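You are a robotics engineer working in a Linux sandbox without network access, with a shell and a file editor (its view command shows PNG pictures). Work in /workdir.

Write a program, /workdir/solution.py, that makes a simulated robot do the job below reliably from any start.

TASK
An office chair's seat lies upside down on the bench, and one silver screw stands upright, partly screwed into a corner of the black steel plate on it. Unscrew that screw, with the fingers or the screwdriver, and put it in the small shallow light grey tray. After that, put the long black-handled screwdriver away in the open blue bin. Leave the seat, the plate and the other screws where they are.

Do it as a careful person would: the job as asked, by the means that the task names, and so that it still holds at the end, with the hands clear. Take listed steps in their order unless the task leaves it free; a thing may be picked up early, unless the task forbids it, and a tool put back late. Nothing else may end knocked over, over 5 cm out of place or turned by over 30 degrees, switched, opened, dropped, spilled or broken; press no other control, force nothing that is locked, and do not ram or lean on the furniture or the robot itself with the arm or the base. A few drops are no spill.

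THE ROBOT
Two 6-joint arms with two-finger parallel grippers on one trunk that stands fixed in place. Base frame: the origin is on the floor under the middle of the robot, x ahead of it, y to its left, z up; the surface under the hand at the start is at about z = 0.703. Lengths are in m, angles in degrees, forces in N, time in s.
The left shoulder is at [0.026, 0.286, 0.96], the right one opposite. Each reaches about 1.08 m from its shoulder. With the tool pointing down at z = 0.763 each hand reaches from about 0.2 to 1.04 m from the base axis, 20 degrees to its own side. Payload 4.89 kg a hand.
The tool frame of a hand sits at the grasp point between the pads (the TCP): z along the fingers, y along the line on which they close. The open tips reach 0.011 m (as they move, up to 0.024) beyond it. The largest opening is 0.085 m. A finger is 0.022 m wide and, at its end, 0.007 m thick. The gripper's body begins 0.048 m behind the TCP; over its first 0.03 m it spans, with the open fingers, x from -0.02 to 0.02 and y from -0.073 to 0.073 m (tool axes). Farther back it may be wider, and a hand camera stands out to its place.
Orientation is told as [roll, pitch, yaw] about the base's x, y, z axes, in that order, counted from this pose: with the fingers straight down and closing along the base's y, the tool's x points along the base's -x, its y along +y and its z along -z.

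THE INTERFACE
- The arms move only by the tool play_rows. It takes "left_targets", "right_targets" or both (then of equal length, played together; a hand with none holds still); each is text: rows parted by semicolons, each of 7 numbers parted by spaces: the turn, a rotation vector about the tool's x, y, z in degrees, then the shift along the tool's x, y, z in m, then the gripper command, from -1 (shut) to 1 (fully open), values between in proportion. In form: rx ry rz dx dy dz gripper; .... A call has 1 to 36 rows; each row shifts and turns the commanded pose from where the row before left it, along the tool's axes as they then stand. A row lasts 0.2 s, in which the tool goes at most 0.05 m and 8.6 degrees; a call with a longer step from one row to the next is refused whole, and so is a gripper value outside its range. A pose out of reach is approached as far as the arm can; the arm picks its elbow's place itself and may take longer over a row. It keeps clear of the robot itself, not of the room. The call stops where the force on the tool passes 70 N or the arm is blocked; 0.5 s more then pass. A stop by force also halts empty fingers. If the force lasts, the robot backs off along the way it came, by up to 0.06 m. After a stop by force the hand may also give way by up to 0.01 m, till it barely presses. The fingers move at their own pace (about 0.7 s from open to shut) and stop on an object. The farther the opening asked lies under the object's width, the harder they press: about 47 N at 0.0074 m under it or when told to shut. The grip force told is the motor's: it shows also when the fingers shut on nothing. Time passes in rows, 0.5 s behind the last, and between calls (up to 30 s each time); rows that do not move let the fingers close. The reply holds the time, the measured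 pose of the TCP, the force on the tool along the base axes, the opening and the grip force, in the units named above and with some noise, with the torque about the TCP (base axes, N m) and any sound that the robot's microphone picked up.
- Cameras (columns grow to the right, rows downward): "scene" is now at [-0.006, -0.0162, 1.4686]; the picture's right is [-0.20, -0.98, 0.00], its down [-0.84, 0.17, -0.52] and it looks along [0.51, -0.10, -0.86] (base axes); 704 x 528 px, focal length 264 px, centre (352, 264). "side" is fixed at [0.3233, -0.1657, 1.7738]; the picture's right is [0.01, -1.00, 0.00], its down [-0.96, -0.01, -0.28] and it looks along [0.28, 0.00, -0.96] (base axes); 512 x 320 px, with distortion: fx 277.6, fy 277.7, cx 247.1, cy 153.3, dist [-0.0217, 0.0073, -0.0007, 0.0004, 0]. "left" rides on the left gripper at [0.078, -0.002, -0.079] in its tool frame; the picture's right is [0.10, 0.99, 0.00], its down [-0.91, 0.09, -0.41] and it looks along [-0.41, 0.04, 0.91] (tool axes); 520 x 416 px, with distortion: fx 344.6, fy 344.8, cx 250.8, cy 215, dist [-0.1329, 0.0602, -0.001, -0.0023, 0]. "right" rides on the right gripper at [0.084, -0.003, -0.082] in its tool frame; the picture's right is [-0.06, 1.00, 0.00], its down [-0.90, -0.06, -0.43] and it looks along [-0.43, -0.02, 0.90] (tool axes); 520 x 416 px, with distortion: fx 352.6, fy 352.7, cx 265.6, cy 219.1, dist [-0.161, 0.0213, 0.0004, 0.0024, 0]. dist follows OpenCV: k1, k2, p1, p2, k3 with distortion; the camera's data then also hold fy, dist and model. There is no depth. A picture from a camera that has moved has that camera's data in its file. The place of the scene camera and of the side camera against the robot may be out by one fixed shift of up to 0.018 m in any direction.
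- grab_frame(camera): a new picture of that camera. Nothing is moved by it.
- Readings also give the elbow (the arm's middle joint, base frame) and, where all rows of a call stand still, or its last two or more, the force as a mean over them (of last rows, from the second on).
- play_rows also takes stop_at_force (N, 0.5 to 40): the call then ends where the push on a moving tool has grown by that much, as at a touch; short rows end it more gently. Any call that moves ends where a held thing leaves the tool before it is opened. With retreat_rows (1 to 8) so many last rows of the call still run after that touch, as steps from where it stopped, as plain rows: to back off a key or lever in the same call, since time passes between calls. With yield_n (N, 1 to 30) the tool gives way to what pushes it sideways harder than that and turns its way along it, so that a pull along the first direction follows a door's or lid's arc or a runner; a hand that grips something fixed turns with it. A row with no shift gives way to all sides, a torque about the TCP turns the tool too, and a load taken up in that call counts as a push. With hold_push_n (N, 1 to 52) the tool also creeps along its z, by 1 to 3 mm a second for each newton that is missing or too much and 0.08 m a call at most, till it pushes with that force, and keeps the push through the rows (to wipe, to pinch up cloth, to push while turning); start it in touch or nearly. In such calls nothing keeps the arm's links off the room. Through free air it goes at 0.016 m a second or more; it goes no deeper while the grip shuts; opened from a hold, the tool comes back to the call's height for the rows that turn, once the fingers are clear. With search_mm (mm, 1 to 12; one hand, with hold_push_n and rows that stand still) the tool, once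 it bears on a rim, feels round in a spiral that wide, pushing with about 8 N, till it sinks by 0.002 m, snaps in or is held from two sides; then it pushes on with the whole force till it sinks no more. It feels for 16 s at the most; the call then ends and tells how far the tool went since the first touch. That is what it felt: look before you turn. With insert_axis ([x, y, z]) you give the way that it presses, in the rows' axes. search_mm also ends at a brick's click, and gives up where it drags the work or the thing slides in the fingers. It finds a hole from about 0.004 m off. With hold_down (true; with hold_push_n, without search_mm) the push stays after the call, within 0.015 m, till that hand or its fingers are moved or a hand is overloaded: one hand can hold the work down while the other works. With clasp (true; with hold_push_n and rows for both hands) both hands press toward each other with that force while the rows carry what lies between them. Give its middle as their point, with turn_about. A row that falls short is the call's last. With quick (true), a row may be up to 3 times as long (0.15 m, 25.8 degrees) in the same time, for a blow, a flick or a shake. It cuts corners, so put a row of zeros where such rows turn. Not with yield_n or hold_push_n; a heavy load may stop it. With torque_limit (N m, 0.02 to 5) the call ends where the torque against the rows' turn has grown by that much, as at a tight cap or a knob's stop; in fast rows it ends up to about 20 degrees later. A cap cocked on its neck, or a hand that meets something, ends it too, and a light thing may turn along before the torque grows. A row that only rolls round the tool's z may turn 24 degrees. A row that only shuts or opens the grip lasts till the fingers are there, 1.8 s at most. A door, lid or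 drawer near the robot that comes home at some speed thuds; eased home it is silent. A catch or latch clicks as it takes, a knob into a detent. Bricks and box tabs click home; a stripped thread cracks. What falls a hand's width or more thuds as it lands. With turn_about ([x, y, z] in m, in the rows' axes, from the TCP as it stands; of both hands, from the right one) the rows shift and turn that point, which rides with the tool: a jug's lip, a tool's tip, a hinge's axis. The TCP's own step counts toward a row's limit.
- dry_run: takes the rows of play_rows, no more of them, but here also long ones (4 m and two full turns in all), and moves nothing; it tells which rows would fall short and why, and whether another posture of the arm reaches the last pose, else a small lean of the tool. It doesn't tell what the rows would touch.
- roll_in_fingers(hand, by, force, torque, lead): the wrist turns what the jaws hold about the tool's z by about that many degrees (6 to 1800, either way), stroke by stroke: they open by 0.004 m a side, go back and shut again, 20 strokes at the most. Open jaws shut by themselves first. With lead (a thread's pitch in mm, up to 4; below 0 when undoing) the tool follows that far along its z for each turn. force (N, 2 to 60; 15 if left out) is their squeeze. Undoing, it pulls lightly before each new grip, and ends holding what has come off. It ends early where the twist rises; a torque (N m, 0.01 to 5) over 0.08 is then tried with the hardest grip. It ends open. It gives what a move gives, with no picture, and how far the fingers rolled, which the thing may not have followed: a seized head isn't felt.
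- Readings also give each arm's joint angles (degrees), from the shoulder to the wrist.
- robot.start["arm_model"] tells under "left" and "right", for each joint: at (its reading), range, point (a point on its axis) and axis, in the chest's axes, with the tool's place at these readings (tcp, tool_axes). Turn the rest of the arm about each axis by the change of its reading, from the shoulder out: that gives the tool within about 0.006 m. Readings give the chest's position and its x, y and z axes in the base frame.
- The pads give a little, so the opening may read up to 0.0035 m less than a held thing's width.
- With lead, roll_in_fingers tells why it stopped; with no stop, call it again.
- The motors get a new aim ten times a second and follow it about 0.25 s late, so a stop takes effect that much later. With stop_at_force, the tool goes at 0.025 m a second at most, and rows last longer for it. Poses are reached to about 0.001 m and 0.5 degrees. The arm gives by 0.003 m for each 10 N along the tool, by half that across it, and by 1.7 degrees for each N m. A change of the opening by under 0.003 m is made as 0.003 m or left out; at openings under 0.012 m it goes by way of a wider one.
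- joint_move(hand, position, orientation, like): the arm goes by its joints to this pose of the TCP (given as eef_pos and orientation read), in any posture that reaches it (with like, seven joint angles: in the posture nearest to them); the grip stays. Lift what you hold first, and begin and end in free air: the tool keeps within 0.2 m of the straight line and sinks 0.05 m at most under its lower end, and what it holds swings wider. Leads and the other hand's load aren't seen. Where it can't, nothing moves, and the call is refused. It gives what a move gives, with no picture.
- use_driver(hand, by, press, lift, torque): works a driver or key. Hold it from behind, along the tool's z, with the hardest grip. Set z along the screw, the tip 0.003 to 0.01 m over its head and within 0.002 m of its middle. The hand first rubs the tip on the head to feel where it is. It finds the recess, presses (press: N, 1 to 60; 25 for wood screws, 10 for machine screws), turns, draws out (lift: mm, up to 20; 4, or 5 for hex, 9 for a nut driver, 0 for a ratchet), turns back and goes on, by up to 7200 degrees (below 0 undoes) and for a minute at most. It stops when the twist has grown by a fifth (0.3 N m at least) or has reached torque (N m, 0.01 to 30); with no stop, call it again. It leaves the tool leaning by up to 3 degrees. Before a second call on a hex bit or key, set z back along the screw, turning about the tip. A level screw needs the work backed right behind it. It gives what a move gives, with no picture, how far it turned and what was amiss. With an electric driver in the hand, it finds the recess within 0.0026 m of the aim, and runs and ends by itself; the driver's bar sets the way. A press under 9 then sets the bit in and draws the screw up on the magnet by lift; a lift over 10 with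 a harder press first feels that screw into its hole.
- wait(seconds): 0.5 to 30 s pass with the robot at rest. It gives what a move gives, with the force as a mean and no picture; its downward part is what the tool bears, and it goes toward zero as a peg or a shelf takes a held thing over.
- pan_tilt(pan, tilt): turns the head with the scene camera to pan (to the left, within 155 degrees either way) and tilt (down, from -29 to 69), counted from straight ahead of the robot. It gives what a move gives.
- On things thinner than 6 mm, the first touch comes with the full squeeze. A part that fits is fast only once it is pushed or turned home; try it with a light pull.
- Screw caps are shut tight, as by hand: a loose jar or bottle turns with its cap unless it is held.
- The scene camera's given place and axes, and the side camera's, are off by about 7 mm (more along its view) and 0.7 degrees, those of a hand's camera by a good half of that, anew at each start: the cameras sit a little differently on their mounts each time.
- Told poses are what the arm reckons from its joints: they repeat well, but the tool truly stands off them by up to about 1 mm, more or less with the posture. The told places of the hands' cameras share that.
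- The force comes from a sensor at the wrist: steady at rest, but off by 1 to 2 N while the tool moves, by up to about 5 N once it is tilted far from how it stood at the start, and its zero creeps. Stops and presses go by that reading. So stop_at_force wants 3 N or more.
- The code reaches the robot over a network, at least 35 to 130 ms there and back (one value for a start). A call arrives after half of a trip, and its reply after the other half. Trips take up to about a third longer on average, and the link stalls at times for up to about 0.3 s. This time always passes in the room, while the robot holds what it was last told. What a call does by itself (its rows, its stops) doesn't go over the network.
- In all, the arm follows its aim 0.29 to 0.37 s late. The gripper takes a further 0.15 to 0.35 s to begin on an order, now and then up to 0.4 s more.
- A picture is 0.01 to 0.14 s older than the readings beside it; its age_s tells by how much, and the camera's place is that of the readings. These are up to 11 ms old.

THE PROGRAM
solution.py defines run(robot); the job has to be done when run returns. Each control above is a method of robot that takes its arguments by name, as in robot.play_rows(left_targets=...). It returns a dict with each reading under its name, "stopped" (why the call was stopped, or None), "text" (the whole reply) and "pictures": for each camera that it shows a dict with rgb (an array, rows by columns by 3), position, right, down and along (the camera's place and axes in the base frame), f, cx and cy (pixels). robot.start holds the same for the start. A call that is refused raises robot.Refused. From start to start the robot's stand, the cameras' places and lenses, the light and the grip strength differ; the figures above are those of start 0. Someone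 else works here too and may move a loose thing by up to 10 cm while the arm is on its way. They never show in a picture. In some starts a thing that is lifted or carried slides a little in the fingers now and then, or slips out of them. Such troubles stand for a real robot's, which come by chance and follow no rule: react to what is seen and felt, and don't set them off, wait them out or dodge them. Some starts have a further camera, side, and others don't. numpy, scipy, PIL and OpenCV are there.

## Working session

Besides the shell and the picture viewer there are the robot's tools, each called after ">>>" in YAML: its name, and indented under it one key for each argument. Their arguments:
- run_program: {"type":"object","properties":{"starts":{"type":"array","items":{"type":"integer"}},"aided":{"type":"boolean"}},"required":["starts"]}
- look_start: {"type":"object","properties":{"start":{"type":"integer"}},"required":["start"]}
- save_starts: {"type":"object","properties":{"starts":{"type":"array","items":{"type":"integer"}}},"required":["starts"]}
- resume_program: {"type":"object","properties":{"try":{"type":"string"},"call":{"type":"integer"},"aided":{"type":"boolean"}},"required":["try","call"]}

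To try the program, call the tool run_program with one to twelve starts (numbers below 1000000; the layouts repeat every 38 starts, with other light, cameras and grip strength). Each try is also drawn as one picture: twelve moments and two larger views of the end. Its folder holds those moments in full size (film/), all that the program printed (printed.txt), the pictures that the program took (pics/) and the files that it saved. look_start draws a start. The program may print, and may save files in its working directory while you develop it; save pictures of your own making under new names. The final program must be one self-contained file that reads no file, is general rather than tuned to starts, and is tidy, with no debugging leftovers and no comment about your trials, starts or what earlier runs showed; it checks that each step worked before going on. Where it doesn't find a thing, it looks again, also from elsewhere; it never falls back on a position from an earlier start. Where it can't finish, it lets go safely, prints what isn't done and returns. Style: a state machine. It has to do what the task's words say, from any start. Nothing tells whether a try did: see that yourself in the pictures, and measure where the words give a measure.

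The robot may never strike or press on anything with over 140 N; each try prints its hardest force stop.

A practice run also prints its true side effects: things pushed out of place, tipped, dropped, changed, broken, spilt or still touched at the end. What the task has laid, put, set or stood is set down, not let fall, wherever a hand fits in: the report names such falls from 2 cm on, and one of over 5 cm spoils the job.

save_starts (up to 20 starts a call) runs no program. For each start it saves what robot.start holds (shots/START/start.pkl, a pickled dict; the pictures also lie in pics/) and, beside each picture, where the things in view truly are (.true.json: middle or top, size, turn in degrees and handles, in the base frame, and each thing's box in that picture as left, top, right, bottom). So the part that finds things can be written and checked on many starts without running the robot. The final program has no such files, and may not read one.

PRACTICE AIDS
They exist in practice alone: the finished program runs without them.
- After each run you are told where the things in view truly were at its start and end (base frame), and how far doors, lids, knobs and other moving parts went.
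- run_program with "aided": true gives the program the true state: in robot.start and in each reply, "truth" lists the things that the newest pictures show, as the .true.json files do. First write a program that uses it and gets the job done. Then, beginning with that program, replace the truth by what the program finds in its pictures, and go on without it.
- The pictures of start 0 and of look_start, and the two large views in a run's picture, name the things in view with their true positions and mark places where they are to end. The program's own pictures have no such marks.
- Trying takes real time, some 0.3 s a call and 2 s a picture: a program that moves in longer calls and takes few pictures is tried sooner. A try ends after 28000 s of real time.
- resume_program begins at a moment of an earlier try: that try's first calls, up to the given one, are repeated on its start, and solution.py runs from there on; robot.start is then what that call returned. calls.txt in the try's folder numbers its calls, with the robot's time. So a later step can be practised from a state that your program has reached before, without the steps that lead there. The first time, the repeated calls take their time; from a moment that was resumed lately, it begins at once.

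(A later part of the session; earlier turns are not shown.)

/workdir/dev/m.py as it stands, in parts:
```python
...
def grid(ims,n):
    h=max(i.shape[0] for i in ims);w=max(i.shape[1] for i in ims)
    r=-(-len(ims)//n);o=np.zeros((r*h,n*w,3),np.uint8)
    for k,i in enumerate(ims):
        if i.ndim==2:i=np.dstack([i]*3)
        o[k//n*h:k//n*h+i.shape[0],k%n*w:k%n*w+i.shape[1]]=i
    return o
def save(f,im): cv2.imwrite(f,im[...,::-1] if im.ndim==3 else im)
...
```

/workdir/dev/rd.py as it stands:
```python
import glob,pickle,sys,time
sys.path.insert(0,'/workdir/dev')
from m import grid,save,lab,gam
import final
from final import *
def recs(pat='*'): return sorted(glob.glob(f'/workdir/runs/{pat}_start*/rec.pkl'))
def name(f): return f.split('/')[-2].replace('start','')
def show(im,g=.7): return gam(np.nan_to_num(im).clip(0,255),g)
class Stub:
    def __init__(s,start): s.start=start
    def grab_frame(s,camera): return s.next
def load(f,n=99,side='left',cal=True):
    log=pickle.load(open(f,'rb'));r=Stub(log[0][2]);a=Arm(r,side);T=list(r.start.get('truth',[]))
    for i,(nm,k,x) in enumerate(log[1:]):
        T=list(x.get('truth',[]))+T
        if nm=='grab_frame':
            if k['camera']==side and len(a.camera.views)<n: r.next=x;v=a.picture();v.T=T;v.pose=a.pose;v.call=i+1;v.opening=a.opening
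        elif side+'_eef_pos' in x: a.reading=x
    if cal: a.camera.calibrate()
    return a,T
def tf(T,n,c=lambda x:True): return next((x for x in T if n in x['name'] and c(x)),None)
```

View /workdir/runs/010_start164/film.png

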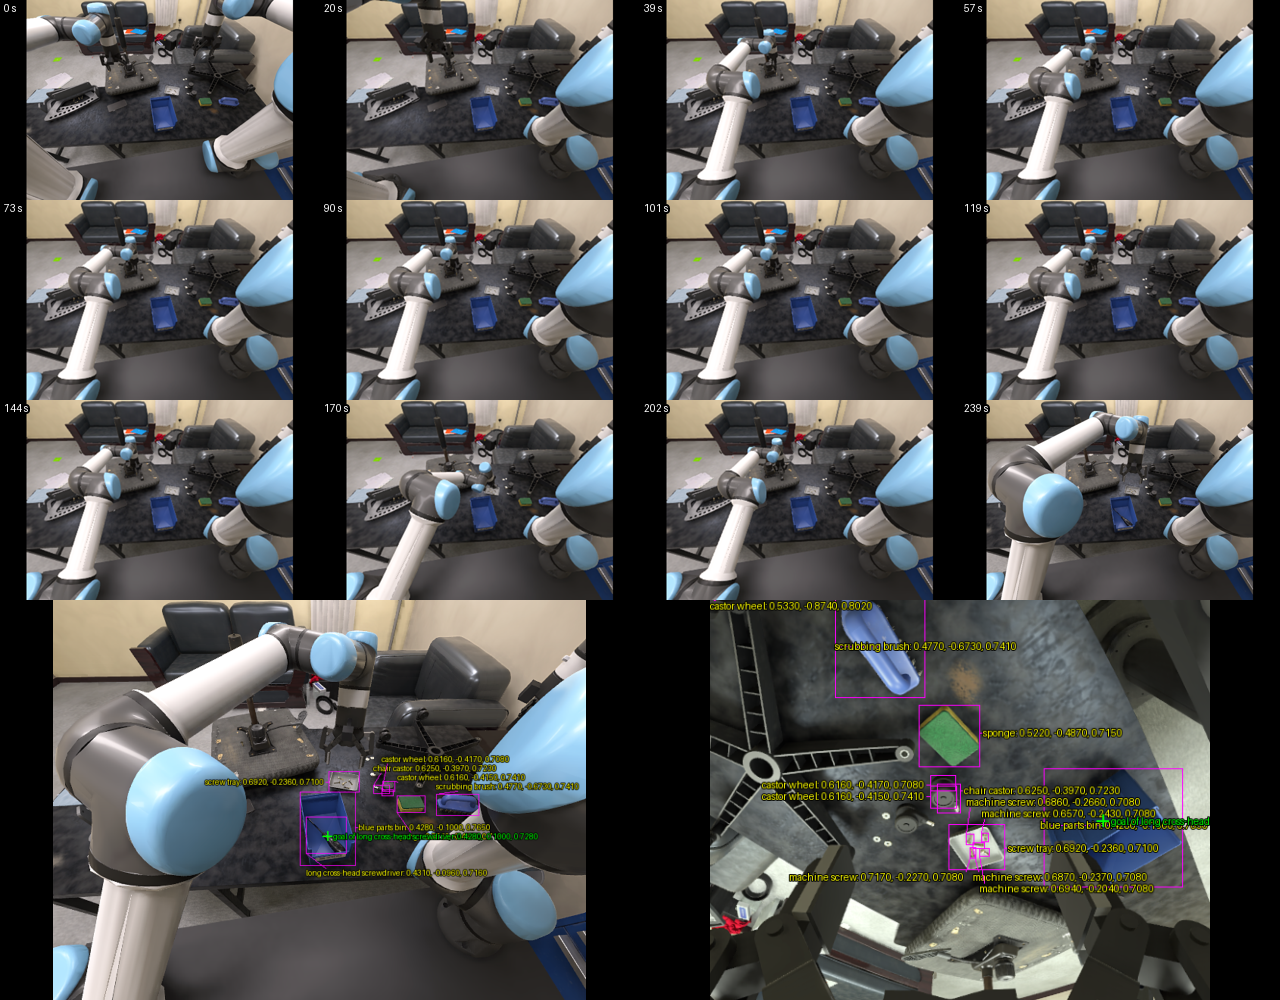

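>>> run_program:
  starts: [166,167,168,169,170,171,172,173,174,175,176,177]
  aided: true

```text
start 166: the program ran to its end; ended at 242 s after 131 calls; force stops 0; side effects: none; picture: runs/011_start166/film.png
truly, at the start (base frame, m): long cross-head screwdriver middle [0.86, 0.066, 0.786], turned -167.0 degrees; blue parts bin middle [0.447, -0.053, 0.759], turned -93.0 degrees; castor wheel middle [0.626, -0.38, 0.739], turned to -0.0 degrees (shut 0.0, open 360.0); castor wheel middle [0.733, -0.381, 0.739], turned to -0.0 degrees (shut 0.0, open 360.0); chair castor middle [0.635, -0.361, 0.722], turned -32.0 degrees; tilt tension knob middle [0.903, 0.187, 0.857], turned to 0.0 degrees (shut 0.0, open 720.0); mobile phone middle [0.54, 0.265, 0.702], turned -12.0 degrees; chair castor middle [0.727, -0.361, 0.722], turned 8.0 degrees; gas lift outer tube middle [0.988, 0.209, 1.089], slid to -0.0 (shut 0.0, open 0.1); castor wheel middle [0.893, -0.429, 0.801], turned to 0.0 degrees (shut 0.0, open 360.0); castor wheel middle [0.626, -0.382, 0.706], turned to 0.1 degrees (shut 0.0, open 360.0); castor wheel middle [0.734, -0.383, 0.706], turned to 0.1 degrees (shut 0.0, open 360.0); sponge middle [0.591, -0.48, 0.714]; machine screw middle [0.867, 0.125, 0.783], turned -76.0 degrees; chair castor middle [0.909, -0.426, 0.78], turned -92.0 degrees; castor wheel middle [0.926, -0.43, 0.801], turned to 0.0 degrees (shut 0.0, open 360.0)
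truly, at the end (base frame, m): long cross-head screwdriver middle [0.449, -0.052, 0.715], turned -154.0 degrees; blue parts bin middle [0.447, -0.053, 0.759], turned -93.0 degrees; machine screw middle [0.663, -0.218, 0.707], turned -35.0 degrees; machine screw middle [0.686, -0.169, 0.707], turned -152.0 degrees; machine screw middle [0.688, -0.207, 0.707], turned -44.0 degrees; screw tray middle [0.694, -0.2, 0.709], turned -93.0 degrees; scrubbing brush middle [0.512, -0.586, 0.74], turned -61.0 degrees; machine screw middle [0.715, -0.185, 0.707], turned 3.0 degrees; machine screw middle [0.698, -0.231, 0.707], turned -32.0 degrees; castor wheel middle [0.626, -0.38, 0.739], turned to -0.0 degrees (shut 0.0, open 360.0); chair castor middle [0.635, -0.361, 0.722], turned -32.0 degrees; castor wheel middle [0.574, -0.843, 0.802], turned to 0.0 degrees (shut 0.0, open 360.0); castor wheel middle [0.626, -0.382, 0.706], turned to 0.1 degrees (shut 0.0, open 360.0)
truly, parts that move: castor wheel turns from 0 (shut) to 360 (open) degrees: -0 at the start, -0 to -0 on the way, -0 at the end; castor wheel turns from 0 (shut) to 360 (open) degrees: -0 at the start, -0 to -0 on the way, -0 at the end; tilt tension knob turns from 0 (shut) to 720 (open) degrees: 0 at the start, 0 to 0 on the way, 0 at the end; gas lift outer tube slides from 0 (shut) to 100 (open) mm: -0 at the start, -0 to -0 on the way, -0 at the end; castor wheel turns from 0 (shut) to 360 (open) degrees: 0 at the start, 0 to 0 on the way, 0 at the end; castor wheel turns from 0 (shut) to 360 (open) degrees: 0.1 at the start, 0.1 to 0.1 on the way, 0.1 at the end; castor wheel turns from 0 (shut) to 360 (open) degrees: 0.1 at the start, 0.1 to 0.1 on the way, 0.1 at the end; castor wheel turns from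 0 (shut) to 360 (open) degrees: 0 at the start, 0 to 0 on the way, 0 at the end
The job is done.

start 167: the program ran to its end; ended at 248 s after 131 calls; force stops 0; side effects: none; picture: runs/011_start167/film.png
truly, at the start (base frame, m): long cross-head screwdriver middle [0.866, 0.06, 0.782], turned -175.0 degrees; blue parts bin middle [0.445, -0.107, 0.759], turned -91.0 degrees; castor wheel middle [0.731, -0.389, 0.736], turned to -0.0 degrees (shut 0.0, open 360.0); castor wheel middle [0.624, -0.386, 0.736], turned to -0.0 degrees (shut 0.0, open 360.0); castor wheel middle [0.89, -0.438, 0.798], turned to 0.0 degrees (shut 0.0, open 360.0); chair castor middle [0.725, -0.368, 0.718], turned 8.0 degrees; chair castor middle [0.633, -0.367, 0.718], turned -32.0 degrees; chair castor middle [0.906, -0.435, 0.776], turned -92.0 degrees; castor wheel middle [0.923, -0.439, 0.797], turned to 0.0 degrees (shut 0.0, open 360.0); castor wheel middle [0.732, -0.39, 0.703], turned to 0.1 degrees (shut 0.0, open 360.0); castor wheel middle [0.624, -0.388, 0.703], turned to 0.1 degrees (shut 0.0, open 360.0); mobile phone middle [0.557, 0.209, 0.698], turned -56.0 degrees; sponge middle [0.603, -0.485, 0.71]; machine screw middle [0.692, -0.228, 0.703], turned -27.0 degrees; flat washer middle [0.805, -0.368, 0.695], turned -40.0 degrees; machine screw middle [0.656, -0.218, 0.703], turned -30.0 degrees
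truly, at the end (base frame, m): long cross-head screwdriver middle [0.445, -0.106, 0.711], turned -154.0 degrees; blue parts bin middle [0.445, -0.107, 0.759], turned -91.0 degrees; machine screw middle [0.656, -0.218, 0.703], turned -30.0 degrees; machine screw middle [0.676, -0.167, 0.703], turned -147.0 degrees; machine screw middle [0.683, -0.204, 0.703], turned -51.0 degrees; screw tray middle [0.686, -0.198, 0.705], turned -89.0 degrees; machine screw middle [0.692, -0.228, 0.703], turned -27.0 degrees; machine screw middle [0.706, -0.181, 0.703], turned 8.0 degrees; castor wheel middle [0.624, -0.386, 0.736], turned to -0.0 degrees (shut 0.0, open 360.0); chair castor middle [0.633, -0.367, 0.718], turned -32.0 degrees; scrubbing brush middle [0.489, -0.672, 0.736], turned -138.0 degrees; castor wheel middle [0.624, -0.388, 0.703], turned to 0.1 degrees (shut 0.0, open 360.0); castor wheel middle [0.731, -0.389, 0.736], turned to -0.0 degrees (shut 0.0, open 360.0); chair castor middle [0.725, -0.368, 0.718], turned 8.0 degrees; castor wheel middle [0.567, -0.849, 0.798], turned to 0.0 degrees (shut 0.0, open 360.0)
truly, parts that move: castor wheel turns from 0 (shut) to 360 (open) degrees: -0 at the start, -0 to -0 on the way, -0 at the end; castor wheel turns from 0 (shut) to 360 (open) degrees: -0 at the start, -0 to -0 on the way, -0 at the end; castor wheel turns from 0 (shut) to 360 (open) degrees: 0 at the start, 0 to 0 on the way, 0 at the end; castor wheel turns from 0 (shut) to 360 (open) degrees: 0 at the start, 0 to 0 on the way, 0 at the end; castor wheel turns from 0 (shut) to 360 (open) degrees: 0.1 at the start, 0.1 to 0.1 on the way, 0.1 at the end; castor wheel turns from 0 (shut) to 360 (open) degrees: 0.1 at the start, 0.1 to 0.1 on the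 way, 0.1 at the end; tilt tension knob turns from 0 (shut) to 720 (open) degrees: 0 at the start, 0 to 0 on the way, 0 at the end; gas lift outer tube slides from 0 (shut) to 100 (open) mm: -0 at the start, -0 to -0 on the way, -0 at the end
The job is done.

start 168: the program ran to its end; ended at 254 s after 131 calls; force stops 0; side effects: none; picture: runs/011_start168/film.png
truly, at the start (base frame, m): long cross-head screwdriver middle [0.841, 0.158, 0.791], turned -158.0 degrees; blue parts bin middle [0.451, -0.062, 0.769], turned -71.0 degrees; mobile phone middle [0.547, 0.3, 0.708], turned -144.0 degrees; tilt tension knob middle [0.876, 0.281, 0.862], turned to 0.0 degrees (shut 0.0, open 720.0); castor wheel middle [0.678, -0.318, 0.745], turned to -0.0 degrees (shut 0.0, open 360.0); machine screw middle [0.704, -0.137, 0.712], turned -14.0 degrees; machine screw middle [0.709, -0.084, 0.712], turned -132.0 degrees; chair castor middle [0.684, -0.298, 0.727], turned -24.0 degrees; machine screw middle [0.849, 0.215, 0.788], turned -68.0 degrees
truly, at the end (base frame, m): long cross-head screwdriver middle [0.453, -0.058, 0.72], turned -131.0 degrees; blue parts bin middle [0.451, -0.062, 0.769], turned -71.0 degrees; machine screw middle [0.704, -0.138, 0.712], turned -14.0 degrees; machine screw middle [0.709, -0.084, 0.712], turned -132.0 degrees; machine screw middle [0.727, -0.116, 0.712], turned -27.0 degrees; screw tray middle [0.728, -0.111, 0.714], turned -73.0 degrees; machine screw middle [0.742, -0.088, 0.712], turned 23.0 degrees; castor wheel middle [0.678, -0.318, 0.745], turned to -0.0 degrees (shut 0.0, open 360.0); machine screw middle [0.742, -0.138, 0.712], turned -12.0 degrees; chair castor middle [0.684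, -0.298, 0.727], turned -24.0 degrees; scrubbing brush middle [0.596, -0.594, 0.745], turned -75.0 degrees; castor wheel middle [0.679, -0.32, 0.712], turned to 0.1 degrees (shut 0.0, open 360.0)
truly, parts that move: tilt tension knob turns from 0 (shut) to 720 (open) degrees: 0 at the start, 0 to 0 on the way, 0 at the end; castor wheel turns from 0 (shut) to 360 (open) degrees: -0 at the start, -0 to -0 on the way, -0 at the end; gas lift outer tube slides from 0 (shut) to 100 (open) mm: -0 at the start, -0 to -0 on the way, -0 at the end; tilt housing turns from 0 (shut) to 10 (open) degrees: -0 at the start, -0 to -0 on the way, -0 at the end; seat height lever turns from 0 (shut) to 9 (open) degrees: -0 at the start, -0 to -0 on the way, -0 at the end; castor wheel turns from 0 (shut) to 360 (open) degrees: -0 at the start, -0 to -0 on the way, -0 at the end; castor wheel turns from 0 (shut) to 360 (open) degrees: -0 at the start, -0 to -0 on the way, -0 at the end; castor wheel turns from 0 (shut) to 360 (open) degrees: 0.1 at the start, 0.1 to 0.1 on the way, 0.1 at the end
The job is done.

start 169: the program ran to its end; ended at 242 s after 131 calls; force stops 0; side effects: none; picture: runs/011_start169/film.png
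truly, at the start (base frame, m): long cross-head screwdriver middle [0.855, -0.055, 0.797], turned -36.0 degrees; blue parts bin middle [0.407, -0.154, 0.773], turned -95.0 degrees; castor wheel middle [0.577, -0.459, 0.75], turned to -0.0 degrees (shut 0.0, open 360.0); castor wheel middle [0.684, -0.469, 0.75], turned to -0.0 degrees (shut 0.0, open 360.0); castor wheel middle [0.838, -0.53, 0.812], turned to 0.0 degrees (shut 0.0, open 360.0); chair castor middle [0.587, -0.44, 0.733], turned -37.0 degrees; chair castor middle [0.679, -0.448, 0.733], turned 3.0 degrees; castor wheel middle [0.577, -0.46, 0.717], turned to 0.1 degrees (shut 0.0, open 360.0); castor wheel middle [0.685, -0.471, 0.717], turned to 0.1 degrees (shut 0.0, open 360.0); chair castor middle [0.854, -0.528, 0.79], turned -97.0 degrees; castor wheel middle [0.87, -0.534, 0.812], turned to 0.0 degrees (shut 0.0, open 360.0); sponge middle [0.571, -0.566, 0.725]; mobile phone middle [0.576, 0.162, 0.713], turned -12.0 degrees; machine screw middle [0.674, -0.31, 0.718], turned -42.0 degrees; flat washer middle [0.756, -0.442, 0.709], turned -51.0 degrees; machine screw middle [0.642, -0.291, 0.718], turned -45.0 degrees
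truly, at the end (base frame, m): long cross-head screwdriver middle [0.4, -0.159, 0.725], turned 24.0 degrees; blue parts bin middle [0.407, -0.154, 0.773], turned -95.0 degrees; machine screw middle [0.642, -0.291, 0.718], turned -45.0 degrees; scrubbing brush middle [0.442, -0.695, 0.751], turned -80.0 degrees; machine screw middle [0.665, -0.276, 0.718], turned -145.0 degrees; machine screw middle [0.674, -0.247, 0.718], turned -162.0 degrees; castor wheel middle [0.577, -0.459, 0.75], turned to -0.0 degrees (shut 0.0, open 360.0); screw tray middle [0.676, -0.279, 0.72], turned -103.0 degrees; chair castor middle [0.587, -0.44, 0.733], turned -37.0 degrees; machine screw middle [0.674, -0.31, 0.718], turned -42.0 degrees; machine screw middle [0.7, -0.267, 0.718], turned -7.0 degrees; sponge middle [0.571, -0.566, 0.725]; castor wheel middle [0.577, -0.46, 0.717], turned to 0.1 degrees (shut 0.0, open 360.0)
truly, parts that move: castor wheel turns from 0 (shut) to 360 (open) degrees: -0 at the start, -0 to -0 on the way, -0 at the end; castor wheel turns from 0 (shut) to 360 (open) degrees: -0 at the start, -0 to -0 on the way, -0 at the end; castor wheel turns from 0 (shut) to 360 (open) degrees: 0 at the start, 0 to 0 on the way, 0 at the end; castor wheel turns from 0 (shut) to 360 (open) degrees: 0.1 at the start, 0.1 to 0.1 on the way, 0.1 at the end; castor wheel turns from 0 (shut) to 360 (open) degrees: 0.1 at the start, 0.1 to 0.1 on the way, 0.1 at the end; castor wheel turns from 0 (shut) to 360 (open) degrees: 0 at the start, 0 to 0 on the way, 0 at the end; tilt tension knob turns from 0 (shut) to 720 (open) degrees: 0 at the start, 0 to 0 on the way, 0 at the end; gas lift outer tube slides from 0 (shut) to 100 (open) mm: -0 at the start, -0 to -0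 on the way, -0 at the end
The job is done.

start 170: the program ran to its end; ended at 270 s after 143 calls; force stops 0; side effects: none; picture: runs/011_start170/film.png
truly, at the start (base frame, m): long cross-head screwdriver middle [0.826, 0.121, 0.796], turned 172.0 degrees; blue parts bin middle [0.425, -0.011, 0.769], turned -100.0 degrees; mobile phone middle [0.545, 0.267, 0.713], turned 29.0 degrees; gas lift outer tube middle [0.967, 0.265, 1.099], slid to -0.0 (shut 0.0, open 0.1); tilt tension knob middle [0.882, 0.242, 0.867], turned to 0.0 degrees (shut 0.0, open 720.0); castor wheel middle [0.616, -0.33, 0.75], turned to -0.0 degrees (shut 0.0, open 360.0); machine screw middle [0.847, 0.179, 0.793], turned -75.0 degrees; chair castor middle [0.623, -0.311, 0.732], turned -31.0 degrees; machine screw middle [0.67, -0.159, 0.717], turned -13.0 degrees
truly, at the end (base frame, m): long cross-head screwdriver middle [0.427, -0.009, 0.725], turned -162.0 degrees; blue parts bin middle [0.425, -0.011, 0.769], turned -100.0 degrees; scrubbing brush middle [0.516, -0.568, 0.75], turned -75.0 degrees; machine screw middle [0.673, -0.105, 0.717], turned -130.0 degrees; machine screw middle [0.67, -0.159, 0.717], turned -13.0 degrees; machine screw middle [0.69, -0.137, 0.717], turned -36.0 degrees; screw tray middle [0.692, -0.131, 0.719], turned -72.0 degrees; castor wheel middle [0.571, -0.794, 0.811], turned to 0.0 degrees (shut 0.0, open 360.0); machine screw middle [0.706, -0.109, 0.717], turned 25.0 degrees; machine screw middle [0.707, -0.158, 0.717], turned -10.0 degrees; castor wheel middle [0.616, -0.33, 0.75], turned to -0.0 degrees (shut 0.0, open 360.0); castor wheel middle [0.604, -0.794, 0.811], turned to 0.0 degrees (shut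 0.0, open 360.0); chair castor middle [0.588, -0.791, 0.79], turned -90.0 degrees; chair castor middle [0.623, -0.311, 0.732], turned -31.0 degrees; castor wheel middle [0.615, -0.332, 0.717], turned to 0.1 degrees (shut 0.0, open 360.0); sponge middle [0.524, -0.406, 0.724]
truly, parts that move: gas lift outer tube slides from 0 (shut) to 100 (open) mm: -0 at the start, -0 to -0 on the way, -0 at the end; tilt tension knob turns from 0 (shut) to 720 (open) degrees: 0 at the start, 0 to 0 on the way, 0 at the end; castor wheel turns from 0 (shut) to 360 (open) degrees: -0 at the start, -0 to -0 on the way, 0 at the end; castor wheel turns from 0 (shut) to 360 (open) degrees: 0 at the start, 0 to 0 on the way, 0 at the end; castor wheel turns from 0 (shut) to 360 (open) degrees: 0 at the start, 0 to 0 on the way, 0 at the end; tilt housing turns from 0 (shut) to 10 (open) degrees: -0 at the start, -0 to -0 on the way, -0 at the end; seat height lever turns from 0 (shut) to 9 (open) degrees: -0 at the start, -0 to -0 on the way, -0 at the end; castor wheel turns from 0 (shut) to 360 (open) degrees: -0 at the start, -0 to -0 on the way, -0 at the end
The job is done.

start 171: the program ran to its end; ended at 238 s after 131 calls; force stops 0; side effects: none; picture: runs/011_start171/film.png
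truly, at the start (base frame, m): long cross-head screwdriver middle [0.88, 0.012, 0.794], turned -5.0 degrees; blue parts bin middle [0.47, -0.128, 0.773], turned -89.0 degrees; castor wheel middle [0.64, -0.411, 0.748], turned to -0.0 degrees (shut 0.0, open 360.0); castor wheel middle [0.747, -0.416, 0.748], turned to -0.0 degrees (shut 0.0, open 360.0); chair castor middle [0.649, -0.392, 0.731], turned -34.0 degrees; chair castor middle [0.742, -0.396, 0.731], turned 6.0 degrees; castor wheel middle [0.64, -0.413, 0.715], turned to 0.1 degrees (shut 0.0, open 360.0); castor wheel middle [0.904, -0.47, 0.81], turned to 0.0 degrees (shut 0.0, open 360.0); castor wheel middle [0.748, -0.418, 0.715], turned to 0.1 degrees (shut 0.0, open 360.0); sponge middle [0.549, -0.475, 0.723]; chair castor middle [0.92, -0.468, 0.788], turned -94.0 degrees; castor wheel middle [0.937, -0.473, 0.81], turned to 0.0 degrees (shut 0.0, open 360.0); mobile phone middle [0.591, 0.2, 0.711], turned 129.0 degrees; machine screw middle [0.686, -0.233, 0.715], turned -29.0 degrees; machine screw middle [0.722, -0.243, 0.715], turned -26.0 degrees; flat washer middle [0.817, -0.352, 0.707], turned -64.0 degrees
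truly, at the end (base frame, m): long cross-head screwdriver middle [0.467, -0.134, 0.724], turned 30.0 degrees; blue parts bin middle [0.47, -0.128, 0.773], turned -89.0 degrees; machine screw middle [0.686, -0.233, 0.715], turned -29.0 degrees; machine screw middle [0.705, -0.183, 0.715], turned -146.0 degrees; machine screw middle [0.705, -0.216, 0.715], turned -143.0 degrees; screw tray middle [0.716, -0.213, 0.717], turned -88.0 degrees; machine screw middle [0.722, -0.243, 0.715], turned -26.0 degrees; castor wheel middle [0.64, -0.411, 0.748], turned to -0.0 degrees (shut 0.0, open 360.0); machine screw middle [0.735, -0.195, 0.715], turned 9.0 degrees; scrubbing brush middle [0.506, -0.68, 0.748], turned -110.0 degrees; chair castor middle [0.649, -0.392, 0.731], turned -34.0 degrees; castor wheel middle [0.64, -0.413, 0.715], turned to 0.1 degrees (shut 0.0, open 360.0); sponge middle [0.549, -0.475, 0.723]; castor wheel middle [0.747, -0.416, 0.748], turned to -0.0 degrees (shut 0.0, open 360.0); chair castor middle [0.742, -0.396, 0.731], turned 6.0 degrees; castor wheel middle [0.567, -0.871, 0.81], turned to 0.0 degrees (shut 0.0, open 360.0)
truly, parts that move: castor wheel turns from 0 (shut) to 360 (open) degrees: -0 at the start, -0 to -0 on the way, -0 at the end; castor wheel turns from 0 (shut) to 360 (open) degrees: -0 at the start, -0 to -0 on the way, -0 at the end; castor wheel turns from 0 (shut) to 360 (open) degrees: 0.1 at the start, 0.1 to 0.1 on the way, 0.1 at the end; castor wheel turns from 0 (shut) to 360 (open) degrees: 0 at the start, 0 to 0 on the way, 0 at the end; castor wheel turns from 0 (shut) to 360 (open) degrees: 0.1 at the start, 0.1 to 0.1 on the way, 0.1 at the end; castor wheel turns from 0 (shut) to 360 (open) degrees: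 0 at the start, 0 to 0 on the way, 0 at the end; gas lift outer tube slides from 0 (shut) to 100 (open) mm: -0 at the start, -0 to -0 on the way, -0 at the end; tilt tension knob turns from 0 (shut) to 720 (open) degrees: 0 at the start, 0 to 0 on the way, 0 at the end
The job is done.

start 172: the program ran to its end; ended at 235 s after 131 calls; force stops 0; side effects: none; picture: runs/011_start172/film.png
truly, at the start (base frame, m): long cross-head screwdriver middle [0.856, 0.114, 0.787], turned -175.0 degrees; blue parts bin middle [0.458, -0.08, 0.759], turned -88.0 degrees; tilt tension knob middle [0.892, 0.248, 0.858], turned to 0.0 degrees (shut 0.0, open 720.0); gas lift outer tube middle [0.975, 0.277, 1.091], slid to -0.0 (shut 0.0, open 0.1); gas lift middle [0.975, 0.277, 0.909], turned -87.0 degrees; machine screw middle [0.861, 0.184, 0.785], turned -71.0 degrees; tilt housing middle [0.934, 0.262, 0.805], turned to -0.0 degrees (shut 0.0, open 10.0); machine screw middle [0.901, 0.34, 0.779], turned 99.0 degrees; chair tilt mechanism middle [0.953, 0.269, 0.794], turned -71.0 degrees; mobile phone middle [0.542, 0.233, 0.704], turned 11.0 degrees; chair seat middle [0.948, 0.267, 0.743], turned -71.0 degrees; castor wheel middle [0.66, -0.338, 0.741], turned to -0.0 degrees (shut 0.0, open 360.0); chair castor middle [0.667, -0.319, 0.723], turned -27.0 degrees; machine screw middle [0.689, -0.159, 0.708], turned -22.0 degrees; machine screw middle [0.701, -0.106, 0.708], turned -139.0 degrees; castor wheel middle [0.66, -0.34, 0.708], turned to 0.1 degrees (shut 0.0, open 360.0)
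truly, at the end (base frame, m): long cross-head screwdriver middle [0.459, -0.078, 0.716], turned -148.0 degrees; blue parts bin middle [0.458, -0.08, 0.759], turned -88.0 degrees; machine screw middle [0.689, -0.159, 0.708], turned -22.0 degrees; machine screw middle [0.701, -0.106, 0.708], turned -139.0 degrees; machine screw middle [0.715, -0.142, 0.708], turned -44.0 degrees; castor wheel middle [0.66, -0.338, 0.741], turned to -0.0 degrees (shut 0.0, open 360.0); screw tray middle [0.716, -0.135, 0.71], turned -81.0 degrees; chair castor middle [0.667, -0.319, 0.723], turned -27.0 degrees; machine screw middle [0.726, -0.164, 0.708], turned -19.0 degrees; machine screw middle [0.733, -0.115, 0.708], turned 16.0 degrees; scrubbing brush middle [0.555, -0.586, 0.741], turned -44.0 degrees; castor wheel middle [0.66, -0.34, 0.708], turned to 0.1 degrees (shut 0.0, open 360.0); castor wheel middle [0.767, -0.331, 0.741], turned to -0.0 degrees (shut 0.0, open 360.0); chair castor middle [0.759, -0.311, 0.723], turned 13.0 degrees; sponge middle [0.564, -0.443, 0.716]; castor wheel middle [0.643, -0.804, 0.803], turned to 0.0 degrees (shut 0.0, open 360.0)
truly, parts that move: tilt tension knob turns from 0 (shut) to 720 (open) degrees: 0 at the start, 0 to 0 on the way, 0 at the end; gas lift outer tube slides from 0 (shut) to 100 (open) mm: -0 at the start, -0 to -0 on the way, -0 at the end; tilt housing turns from 0 (shut) to 10 (open) degrees: -0 at the start, -0 to -0 on the way, -0 at the end; castor wheel turns from 0 (shut) to 360 (open) degrees: -0 at the start, -0 to -0 on the way, -0 at the end; castor wheel turns from 0 (shut) to 360 (open) degrees: 0.1 at the start, 0.1 to 0.1 on the way, 0.1 at the end; castor wheel turns from 0 (shut) to 360 (open)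 degrees: 0 at the start, 0 to 0 on the way, 0 at the end; seat height lever turns from 0 (shut) to 9 (open) degrees: -0 at the start, -0 to -0 on the way, -0 at the end; castor wheel turns from 0 (shut) to 360 (open) degrees: -0 at the start, -0 to -0 on the way, -0 at the end
The job is done.

start 173: the program ran to its end; ended at 241 s after 131 calls; force stops 0; side effects: none; picture: runs/011_start173/film.png
truly, at the start (base frame, m): long cross-head screwdriver middle [0.826, 0.214, 0.795], turned -31.0 degrees; blue parts bin middle [0.426, 0.003, 0.771], turned -79.0 degrees; castor wheel middle [0.641, -0.258, 0.749], turned to -0.0 degrees (shut 0.0, open 360.0); chair castor middle [0.648, -0.238, 0.731], turned -26.0 degrees; castor wheel middle [0.641, -0.26, 0.716], turned to 0.1 degrees (shut 0.0, open 360.0); machine screw middle [0.656, -0.092, 0.716], turned -26.0 degrees; sponge middle [0.622, -0.353, 0.723]; castor wheel middle [0.748, -0.248, 0.749], turned to -0.0 degrees (shut 0.0, open 360.0); chair castor middle [0.74, -0.229, 0.731], turned 14.0 degrees; machine screw middle [0.693, -0.1, 0.716], turned -23.0 degrees; screw tray middle [0.684, -0.071, 0.718], turned -85.0 degrees; gas lift outer tube middle [0.942, 0.364, 1.098], slid to -0.0 (shut 0.0, open 0.1); machine screw middle [0.672, -0.041, 0.716], turned -143.0 degrees; castor wheel middle [0.749, -0.25, 0.716], turned to 0.1 degrees (shut 0.0, open 360.0); machine screw middle [0.703, -0.052, 0.716], turned 12.0 degrees; tilt tension knob middle [0.86, 0.334, 0.866], turned to 0.0 degrees (shut 0.0, open 720.0)
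truly, at the end (base frame, m): long cross-head screwdriver middle [0.423, -0.004, 0.724], turned 42.0 degrees; blue parts bin middle [0.426, 0.003, 0.771], turned -79.0 degrees; machine screw middle [0.656, -0.092, 0.716], turned -26.0 degrees; machine screw middle [0.672, -0.041, 0.716], turned -143.0 degrees; machine screw middle [0.68, -0.074, 0.716], turned -35.0 degrees; screw tray middle [0.684, -0.071, 0.718], turned -85.0 degrees; scrubbing brush middle [0.514, -0.538, 0.749], turned -92.0 degrees; machine screw middle [0.693, -0.1, 0.716], turned -23.0 degrees; machine screw middle [0.703, -0.052, 0.716], turned 12.0 degrees; castor wheel middle [0.641, -0.258, 0.749], turned to -0.0 degrees (shut 0.0, open 360.0); chair castor middle [0.648, -0.238, 0.731], turned -26.0 degrees; castor wheel middle [0.636, -0.724, 0.811], turned to 0.0 degrees (shut 0.0, open 360.0); chair castor middle [0.652, -0.72, 0.789], turned -86.0 degrees; castor wheel middle [0.669, -0.722, 0.811], turned to 0.0 degrees (shut 0.0, open 360.0); castor wheel middle [0.641, -0.26, 0.716], turned to 0.1 degrees (shut 0.0, open 360.0); castor wheel middle [0.748, -0.248, 0.749], turned to -0.0 degrees (shut 0.0, open 360.0)
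truly, parts that move: castor wheel turns from 0 (shut) to 360 (open) degrees: -0 at the start, -0 to -0 on the way, -0 at the end; castor wheel turns from 0 (shut) to 360 (open) degrees: 0.1 at the start, 0.1 to 0.1 on the way, 0.1 at the end; castor wheel turns from 0 (shut) to 360 (open) degrees: -0 at the start, -0 to -0 on the way, -0 at the end; gas lift outer tube slides from 0 (shut) to 100 (open) mm: -0 at the start, -0 to -0 on the way, -0 at the end; castor wheel turns from 0 (shut) to 360 (open) degrees: 0.1 at the start, 0.1 to 0.1 on the way, 0.1 at the end; tilt tension knob turns from 0 (shut) to 720 (open) degrees: 0 at the start, 0 to 0 on the way, 0 at the end; castor wheel turns from 0 (shut) to 360 (open) degrees: 0 at the start, 0 to 0 on the way, 0 at the end; seat height lever turns from 0 (shut) to 9 (open) degrees: -0 at the start, -0 to -0 on the way, -0 at the end
The job is done.

start 174: the program ran to its end; ended at 231 s after 131 calls; force stops 0; side effects: none; picture: runs/011_start174/film.png
truly, at the start (base frame, m): long cross-head screwdriver middle [0.856, 0.229, 0.787], turned -171.0 degrees; blue parts bin middle [0.432, 0.007, 0.759], turned -87.0 degrees; castor wheel middle [0.674, -0.241, 0.741], turned to -0.0 degrees (shut 0.0, open 360.0); gas lift outer tube middle [0.956, 0.389, 1.09], slid to -0.0 (shut 0.0, open 0.1); chair castor middle [0.679, -0.221, 0.723], turned -24.0 degrees; tilt tension knob middle [0.875, 0.356, 0.858], turned to 0.0 degrees (shut 0.0, open 720.0); mobile phone middle [0.53, 0.375, 0.703], turned -10.0 degrees; castor wheel middle [0.674, -0.243, 0.708], turned to 0.1 degrees (shut 0.0, open 360.0); sponge middle [0.64, -0.322, 0.715]; machine screw middle [0.701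, -0.053, 0.708], turned -31.0 degrees; castor wheel middle [0.78, -0.229, 0.741], turned to -0.0 degrees (shut 0.0, open 360.0); chair castor middle [0.771, -0.209, 0.723], turned 16.0 degrees; machine screw middle [0.736, -0.064, 0.708], turned -28.0 degrees; machine screw middle [0.847, 0.29, 0.784], turned -68.0 degrees; gas lift middle [0.956, 0.389, 0.908], turned -84.0 degrees; screw tray middle [0.731, -0.033, 0.71], turned -89.0 degrees
truly, at the end (base frame, m): long cross-head screwdriver middle [0.435, 0.011, 0.716], turned -149.0 degrees; blue parts bin middle [0.432, 0.006, 0.759], turned -87.0 degrees; machine screw middle [0.701, -0.053, 0.708], turned -31.0 degrees; castor wheel middle [0.674, -0.241, 0.741], turned to -0.0 degrees (shut 0.0, open 360.0); machine screw middle [0.723, -0.037, 0.708], turned -129.0 degrees; machine screw middle [0.721, -0.003, 0.708], turned -148.0 degrees; chair castor middle [0.679, -0.221, 0.723], turned -24.0 degrees; screw tray middle [0.731, -0.033, 0.71], turned -89.0 degrees; machine screw middle [0.737, -0.064, 0.708], turned -28.0 degrees; machine screw middle [0.751, -0.016, 0.708], turned 7.0 degrees; castor wheel middle [0.674, -0.243, 0.708], turned to 0.1 degrees (shut 0.0, open 360.0); scrubbing brush middle [0.589, -0.538, 0.741], turned -98.0 degrees; castor wheel middle [0.681, -0.708, 0.802], turned to 0.0 degrees (shut 0.0, open 360.0); sponge middle [0.64, -0.322, 0.715]; chair castor middle [0.697, -0.702, 0.781], turned -84.0 degrees
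truly, parts that move: castor wheel turns from 0 (shut) to 360 (open) degrees: -0 at the start, -0 to -0 on the way, -0 at the end; gas lift outer tube slides from 0 (shut) to 100 (open) mm: -0 at the start, -0 to -0 on the way, -0 at the end; tilt tension knob turns from 0 (shut) to 720 (open) degrees: 0 at the start, 0 to 0 on the way, 0 at the end; castor wheel turns from 0 (shut) to 360 (open) degrees: 0.1 at the start, 0.1 to 0.1 on the way, 0.1 at the end; castor wheel turns from 0 (shut) to 360 (open) degrees: -0 at the start, -0 to -0 on the way, -0 at the end; castor wheel turns from 0 (shut) to 360 (open) degrees: 0 at the start, 0 to 0 on the way, 0 at the end; tilt housing turns from 0 (shut) to 10 (open) degrees: -0 at the start, -0 to -0 on the way, -0 at the end; seat height lever turns from 0 (shut) to 9 (open) degrees: -0 at the start, -0 to -0 on the way, -0 at the end
The job is done.

start 175: the program ran to its end; ended at 266 s after 162 calls; force stops 0; side effects: none; picture: runs/011_start175/film.png
truly, at the start (base frame, m): long cross-head screwdriver middle [0.932, 0.033, 0.787], turned 170.0 degrees; blue parts bin middle [0.498, -0.052, 0.761], turned -95.0 degrees; mobile phone middle [0.639, 0.216, 0.704], turned 40.0 degrees; castor wheel middle [0.652, -0.378, 0.741], turned to -0.0 degrees (shut 0.0, open 360.0); chair castor middle [0.662, -0.359, 0.723], turned -35.0 degrees; castor wheel middle [0.652, -0.379, 0.708], turned to 0.1 degrees (shut 0.0, open 360.0); machine screw middle [0.725, -0.218, 0.708], turned -22.0 degrees; machine screw middle [0.737, -0.165, 0.708], turned -139.0 degrees
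truly, at the end (base frame, m): front right screw hole middle [0.924, 0.112, 0.747], turned -79.0 degrees; long cross-head screwdriver middle [0.933, 0.032, 0.787], turned 170.0 degrees; blue parts bin middle [0.498, -0.052, 0.761], turned -95.0 degrees; tilt tension knob middle [0.963, 0.171, 0.858], turned to 0.0 degrees (shut 0.0, open 720.0); seat height lever middle [1.085, -0.017, 0.82], turned to -0.0 degrees (shut 0.0, open 9.0); gas lift middle [1.05, 0.188, 0.909], turned -95.0 degrees; tilt housing middle [1.006, 0.18, 0.805], turned to -0.0 degrees (shut 0.0, open 10.0); chair tilt mechanism middle [1.026, 0.183, 0.794], turned -79.0 degrees; gas lift outer tube middle [1.05, 0.188, 1.09], slid to -0.0 (shut 0.0, open 0.1); chair seat middle [1.021, 0.182, 0.743], turned -79.0 degrees; machine screw middle [0.769, -0.174, 0.708], turned 16.0 degrees; machine screw middle [0.737, -0.165, 0.708], turned -139.0 degrees; screw tray middle [0.752, -0.194, 0.71], turned -81.0 degrees; machine screw middle [0.747, -0.2, 0.708], turned -105.0 degrees; machine screw middle [0.762, -0.223, 0.708], turned -19.0 degrees; machine screw middle [0.725, -0.218, 0.708], turned -22.0 degrees
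truly, parts that move: castor wheel turns from 0 (shut) to 360 (open) degrees: -0 at the start, -0 to -0 on the way, -0 at the end; castor wheel turns from 0 (shut) to 360 (open) degrees: 0.1 at the start, 0.1 to 0.1 on the way, 0.1 at the end; castor wheel turns from 0 (shut) to 360 (open) degrees: 0 at the start, 0 to 0 on the way, 0 at the end; castor wheel turns from 0 (shut) to 360 (open) degrees: 0 at the start, 0 to 0 on the way, 0 at the end; gas lift outer tube slides from 0 (shut) to 100 (open) mm: -0 at the start, -0 to -0 on the way, -0 at the end; tilt tension knob turns from 0 (shut) to 720 (open) degrees: 0 at the start, 0 to 0 on the way, 0 at the end; tilt housing turns from 0 (shut) to 10 (open) degrees: -0 at the start, -0 to -0 on the way, -0 at the end; seat height lever turns from 0 (shut) to 9 (open) degrees: -0 at the start, -0 to -0 on the way, -0 at the end
Not done: put the screwdriver in the bin

start 176: the program ran to its end; ended at 234 s after 131 calls; force stops 0; side effects: none; picture: runs/011_start176/film.png
truly, at the start (base frame, m): long cross-head screwdriver middle [0.929, -0.033, 0.782], turned -16.0 degrees; blue parts bin middle [0.468, -0.119, 0.752], turned -108.0 degrees; mobile phone middle [0.649, 0.125, 0.698], turned -168.0 degrees; tilt tension knob middle [0.962, 0.105, 0.853], turned to 0.0 degrees (shut 0.0, open 720.0); gas lift outer tube middle [1.048, 0.122, 1.085], slid to -0.0 (shut 0.0, open 0.1)
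truly, at the end (base frame, m): long cross-head screwdriver middle [0.461, -0.119, 0.711], turned 59.0 degrees; blue parts bin middle [0.468, -0.119, 0.752], turned -108.0 degrees; machine screw middle [0.708, -0.268, 0.703], turned -37.0 degrees; machine screw middle [0.728, -0.247, 0.703], turned -148.0 degrees; machine screw middle [0.733, -0.22, 0.703], turned -154.0 degrees; screw tray middle [0.74, -0.252, 0.705], turned -96.0 degrees; machine screw middle [0.742, -0.283, 0.703], turned -34.0 degrees; machine screw middle [0.761, -0.237, 0.703], turned 1.0 degrees; scrubbing brush middle [0.546, -0.673, 0.736], turned -105.0 degrees; castor wheel middle [0.657, -0.447, 0.736], turned to -0.0 degrees (shut 0.0, open 360.0); chair castor middle [0.666, -0.429, 0.718], turned -34.0 degrees; castor wheel middle [0.657, -0.449, 0.703], turned to 0.1 degrees (shut 0.0, open 360.0); sponge middle [0.59, -0.513, 0.71]
truly, parts that move: tilt tension knob turns from 0 (shut) to 720 (open) degrees: 0 at the start, 0 to 0 on the way, 0 at the end; gas lift outer tube slides from 0 (shut) to 100 (open) mm: -0 at the start, -0 to -0 on the way, -0 at the end; tilt housing turns from 0 (shut) to 10 (open) degrees: -0 at the start, -0 to -0 on the way, -0 at the end; seat height lever turns from 0 (shut) to 9 (open) degrees: -0 at the start, -0 to -0 on the way, -0 at the end; castor wheel turns from 0 (shut) to 360 (open) degrees: -0 at the start, -0 to -0 on the way, -0 at the end; castor wheel turns from 0 (shut) to 360 (open) degrees: -0 at the start, -0 to -0 on the way, -0 at the end; castor wheel turns from 0 (shut) to 360 (open) degrees: 0.1 at the start, 0.1 to 0.1 on the way, 0.1 at the end; castor wheel turns from 0 (shut) to 360 (open) degrees: 0.1 at the start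, 0.1 to 0.1 on the way, 0.1 at the end
The job is done.

start 177: the program ran to its end; ended at 274 s after 141 calls; force stops 0; side effects: none; picture: runs/011_start177/film.png
truly, at the start (base frame, m): long cross-head screwdriver middle [0.877, 0.009, 0.792], turned -171.0 degrees; blue parts bin middle [0.42, -0.067, 0.767], turned -100.0 degrees; castor wheel middle [0.579, -0.4, 0.745], turned to -0.0 degrees (shut 0.0, open 360.0); chair castor middle [0.589, -0.382, 0.728], turned -37.0 degrees; castor wheel middle [0.686, -0.411, 0.745], turned to -0.0 degrees (shut 0.0, open 360.0); machine screw middle [0.631, -0.24, 0.713], turned -30.0 degrees; chair castor middle [0.681, -0.39, 0.728], turned 3.0 degrees; castor wheel middle [0.579, -0.402, 0.712], turned to 0.1 degrees (shut 0.0, open 360.0); machine screw middle [0.666, -0.251, 0.713], turned -28.0 degrees; screw tray middle [0.661, -0.221, 0.715], turned -89.0 degrees; machine screw middle [0.651, -0.19, 0.713], turned -148.0 degrees; machine screw middle [0.68, -0.203, 0.713], turned 7.0 degrees; castor wheel middle [0.686, -0.412, 0.712], turned to 0.1 degrees (shut 0.0, open 360.0); sponge middle [0.549, -0.491, 0.72]; flat washer middle [0.729, -0.404, 0.704], turned -64.0 degrees; castor wheel middle [0.84, -0.473, 0.807], turned to 0.0 degrees (shut 0.0, open 360.0)
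truly, at the end (base frame, m): long cross-head screwdriver middle [0.423, -0.056, 0.72], turned -101.0 degrees; blue parts bin middle [0.42, -0.067, 0.767], turned -100.0 degrees; scrubbing brush middle [0.409, -0.626, 0.746], turned -97.0 degrees; machine screw middle [0.651, -0.19, 0.713], turned -148.0 degrees; machine screw middle [0.631, -0.24, 0.713], turned -30.0 degrees; machine screw middle [0.656, -0.225, 0.713], turned -39.0 degrees; screw tray middle [0.661, -0.221, 0.715], turned -89.0 degrees; machine screw middle [0.68, -0.203, 0.713], turned 7.0 degrees; machine screw middle [0.666, -0.251, 0.713], turned -28.0 degrees; castor wheel middle [0.579, -0.4, 0.745], turned to -0.0 degrees (shut 0.0, open 360.0); chair castor middle [0.589, -0.382, 0.728], turned -37.0 degrees; sponge middle [0.549, -0.491, 0.72]; castor wheel middle [0.579, -0.402, 0.712], turned to 0.1 degrees (shut 0.0, open 360.0)
truly, parts that move: castor wheel turns from 0 (shut) to 360 (open) degrees: -0 at the start, -0 to -0 on the way, -0 at the end; castor wheel turns from 0 (shut) to 360 (open) degrees: -0 at the start, -0 to -0 on the way, -0 at the end; castor wheel turns from 0 (shut) to 360 (open) degrees: 0.1 at the start, 0.1 to 0.1 on the way, 0.1 at the end; castor wheel turns from 0 (shut) to 360 (open) degrees: 0.1 at the start, 0.1 to 0.1 on the way, 0.1 at the end; castor wheel turns from 0 (shut) to 360 (open) degrees: 0 at the start, 0 to 0 on the way, 0 at the end; castor wheel turns from 0 (shut) to 360 (open) degrees: -0 at the start, -0 to -0 on the way, -0 at the end; castor wheel turns from 0 (shut) to 360 (open) degrees: -0 at the start, -0 to -0 on the way, -0 at the end; gas lift outer tube slides from 0 (shut) to 100 (open) mm: -0 at the start, -0 to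 -0 on the way, -0 at the end
The job is done.
```

```bash
cd /workdir; sed -n '/search_driver/,$p' runs/011_start175/out.txt | cut -c1-200; echo; grep -v turned runs/011_start170/out.txt | cut -c1-130 | sed -n '3,12p'; grep -c turned runs/011_start170/out.txt; echo;  sed -n '/search_driver/,$p' runs/011_start177/out.txt | cut -c1-200
```

```text
[111 191s] search_driver
[111 191s] search [((0.4555153625391429), ([0.9058, 0.0372, 0.7861]), (169.5)), ((0.3606011832028693), ([ 0.3855, -0.11  ,  0.7107]), (-90.0))]
[111 191s] grasp_driver
[117 201s] driver 0.5008 [0.9336 0.0319 0.7861] 171.0000
[120 206s] hover 0.5054 [0.0712 0.1227 0.    ] -341.0000
[120 206s] grasp_driver
[127 215s] driver 0.4915 [0.9337 0.0317 0.7861] 171.0000
[130 219s] hover 0.5047 [0.0752 0.1234 0.    ] -340.5000
[130 219s] grasp_driver
[137 229s] driver 0.4928 [0.9339 0.0315 0.7861] 171.0000
[140 233s] hover 0.5357 [0.0702 0.123  0.    ] -341.0000
[140 233s] grasp_driver
[147 242s] driver 0.4942 [0.9336 0.0319 0.7861] 171.0000
[150 247s] hover 0.5210 [0.0703 0.122  0.    ] -341.0000
[150 247s] grasp_driver
[157 256s] driver 0.4917 [0.9338 0.0317 0.7861] 170.5000
[160 261s] hover 0.5265 [0.0703 0.1225 0.    ] -340.5000
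Not done: put the screwdriver in the bin

[17 21s] locate_screw
[27 43s] head [0.8475 0.1785 0.8046] 0.7986 57.2936
[27 43s] unscrew
[99 180s] lay_screw
[101 185s] tray Box(top=([ 0.6916, -0.1319,  0.7301]), yaw=(18.39885797373587), length=(0.10064112699111369), width=(0.13050390225
[101 185s] laying 0.0185 1115
[103 189s] hover [ 0.0007  0.0002 -0.0008] 1.0000
  stop 105 stopped in row 18 (left hand): the force on the tool changed by as much as was asked; the  3
[106 196s] touch -0.0013 [0.0, -25.0, 78.3]
[108 200s] check_screw
12

[105 201s] search_driver
[105 201s] search [((0.4211451095833877), ([0.8501, 0.005 , 0.794 ]), (-171.0)), ((0.34038010321477646), ([ 0.6075, -0.153 ,  0.7184]), (91.5))]
[105 201s] grasp_driver
[111 212s] driver 0.5453 [0.8753 0.0088 0.794 ] -171.0000
[114 217s] hover 0.5698 [-0.0087 -0.0011  0.    ] 0.0000
[114 217s] grasp_driver
[121 227s] driver 0.5500 [0.8751 0.0094 0.794 ] -171.0000
[124 232s] hover 0.5709 [-0.0067 -0.0013  0.    ] 0.0000
[126 238s] grip 0.0196 [-0.0004  0.0004  0.0007] [6.6, -3.8, 7.6]
[127 240s] stow_driver
[129 245s] hover [ 0.      0.0005 -0.    ] 0.0513 0.9310
  stop 130 stopped in row 15 (left hand): the force on the tool changed by as much as was asked; the  4
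[131 256s] first touch 0.0001
[133 264s] check_driver
[140 272s] in bin 0.0027
The job is done.
```

```bash
cd /workdir/dev; cat m.py | head -40; cat > t1.py <<'E'
from rd import *
ims=[]
a,T=load('/workdir/runs/011_start175/rec.pkl',22)
for v in a.camera.views[18:22]: ims.append(show(v.rgb))
a,T=load('/workdir/runs/011_start177/rec.pkl')
V=a.camera.views
for v in (V[20],V[21],V[-4],V[-1]): ims.append(show(v.rgb))
save('a',grid(ims,4))
E
python t1.py; ls ../v | tail -3
```

```text
import pickle,cv2,numpy as np,sys
def ld(s): return pickle.load(open(f'/workdir/shots/{s}/start.pkl','rb'))
def grid(ims,n):
    h=max(i.shape[0] for i in ims);w=max(i.shape[1] for i in ims)
    r=-(-len(ims)//n);o=np.zeros((r*h,n*w,3),np.uint8)
    for k,i in enumerate(ims):
        if i.ndim==2:i=np.dstack([i]*3)
        o[k//n*h:k//n*h+i.shape[0],k%n*w:k%n*w+i.shape[1]]=i
    return o
def save(f,im): cv2.imwrite(f,im[...,::-1] if im.ndim==3 else im)
def lab(im,t):
    im=np.ascontiguousarray(im).copy();cv2.putText(im,str(t),(4,16),0,0.55,(255,255,0),2);return im
def proj(p,X):
    X=np.asarray(X,float);A=np.array([p['right'],p['down'],p['along']]);c=(X-p['position'])@A.T
    x,y=c[...,0]/c[...,2],c[...,1]/c[...,2];k1,k2,p1,p2,k3=p.get('dist',[0]*5);r=x*x+y*y;s=1+k1*r+k2*r*r
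    return np.stack([p['f']*(x*s+2*p1*x*y+p2*(r+2*x*x))+p['cx'],p.get('fy',p['f'])*(y*s+p1*(r+2*y*y)+2*p2*x*y)+p['cy']],-1)
def find(T,n,c=lambda x:True):
    for x in T:
        if x['name']==n and c(x): return x
def gam(im,g=.7): return (255*(im/255)**g).astype('uint8')
def back(p,uv,z):
    K=np.array([[p['f'],0,p['cx']],[0,p.get('fy',p['f']),p['cy']],[0,0,1]]);n=cv2.undistortPoints(np.asarray(uv,float).reshape(-1,1,2),K,np.array(p.get('dist',[0.]*5))).reshape(-1,2)
    d=n[:,:1]*p['right']+n[:,1:]*p['down']+p['along'];return p['position']+d*((z-p['position'][2])/d[:,2])[:,None]
def ortho(p,c,yaw,hw,hh,res):
    a=np.radians(yaw);u=np.array([np.cos(a),np.sin(a),0]);v=np.array([-u[1],u[0],0])
    X=np.array(c)+np.arange(-hw,hw,res)[None,:,None]*u-np.arange(-hh,hh,res)[:,None,None]*v
    q=proj(p,X).astype('f4');return cv2.remap(p['rgb'],q[...,0],q[...,1],cv2.INTER_CUBIC)
np.set_printoptions(precision=4,suppress=True,linewidth=200)
a.png
b.png
c.pngTraceback (most recent call last):
  File "/workdir/dev/t1.py", line 8, in <module>
    save('a',grid(ims,4))
    ~~~~^^^^^^^^^^^^^^^^^
  File "/workdir/dev/m.py", line 10, in save
    def save(f,im): cv2.imwrite(f,im[...,::-1] if im.ndim==3 else im)
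                    ~~~~~~~~~~~^^^^^^^^^^^^^^^^^^^^^^^^^^^^^^^^^^^^^^
cv2.error: OpenCV(4.12.0) /io/opencv/modules/imgcodecs/src/loadsave.cpp:1051: error: (-2:Unspecified error) could not find a writer for the specified extension in function 'imwrite_'
```

```bash
cd /workdir/dev; sed -i "s#^def save(f,im): cv2.imwrite(f,#def save(f,im): cv2.imwrite(f if '.' in f else '/workdir/v/%s.png'%f,#" m.py; python t1.py
```

```text
(no output)
```

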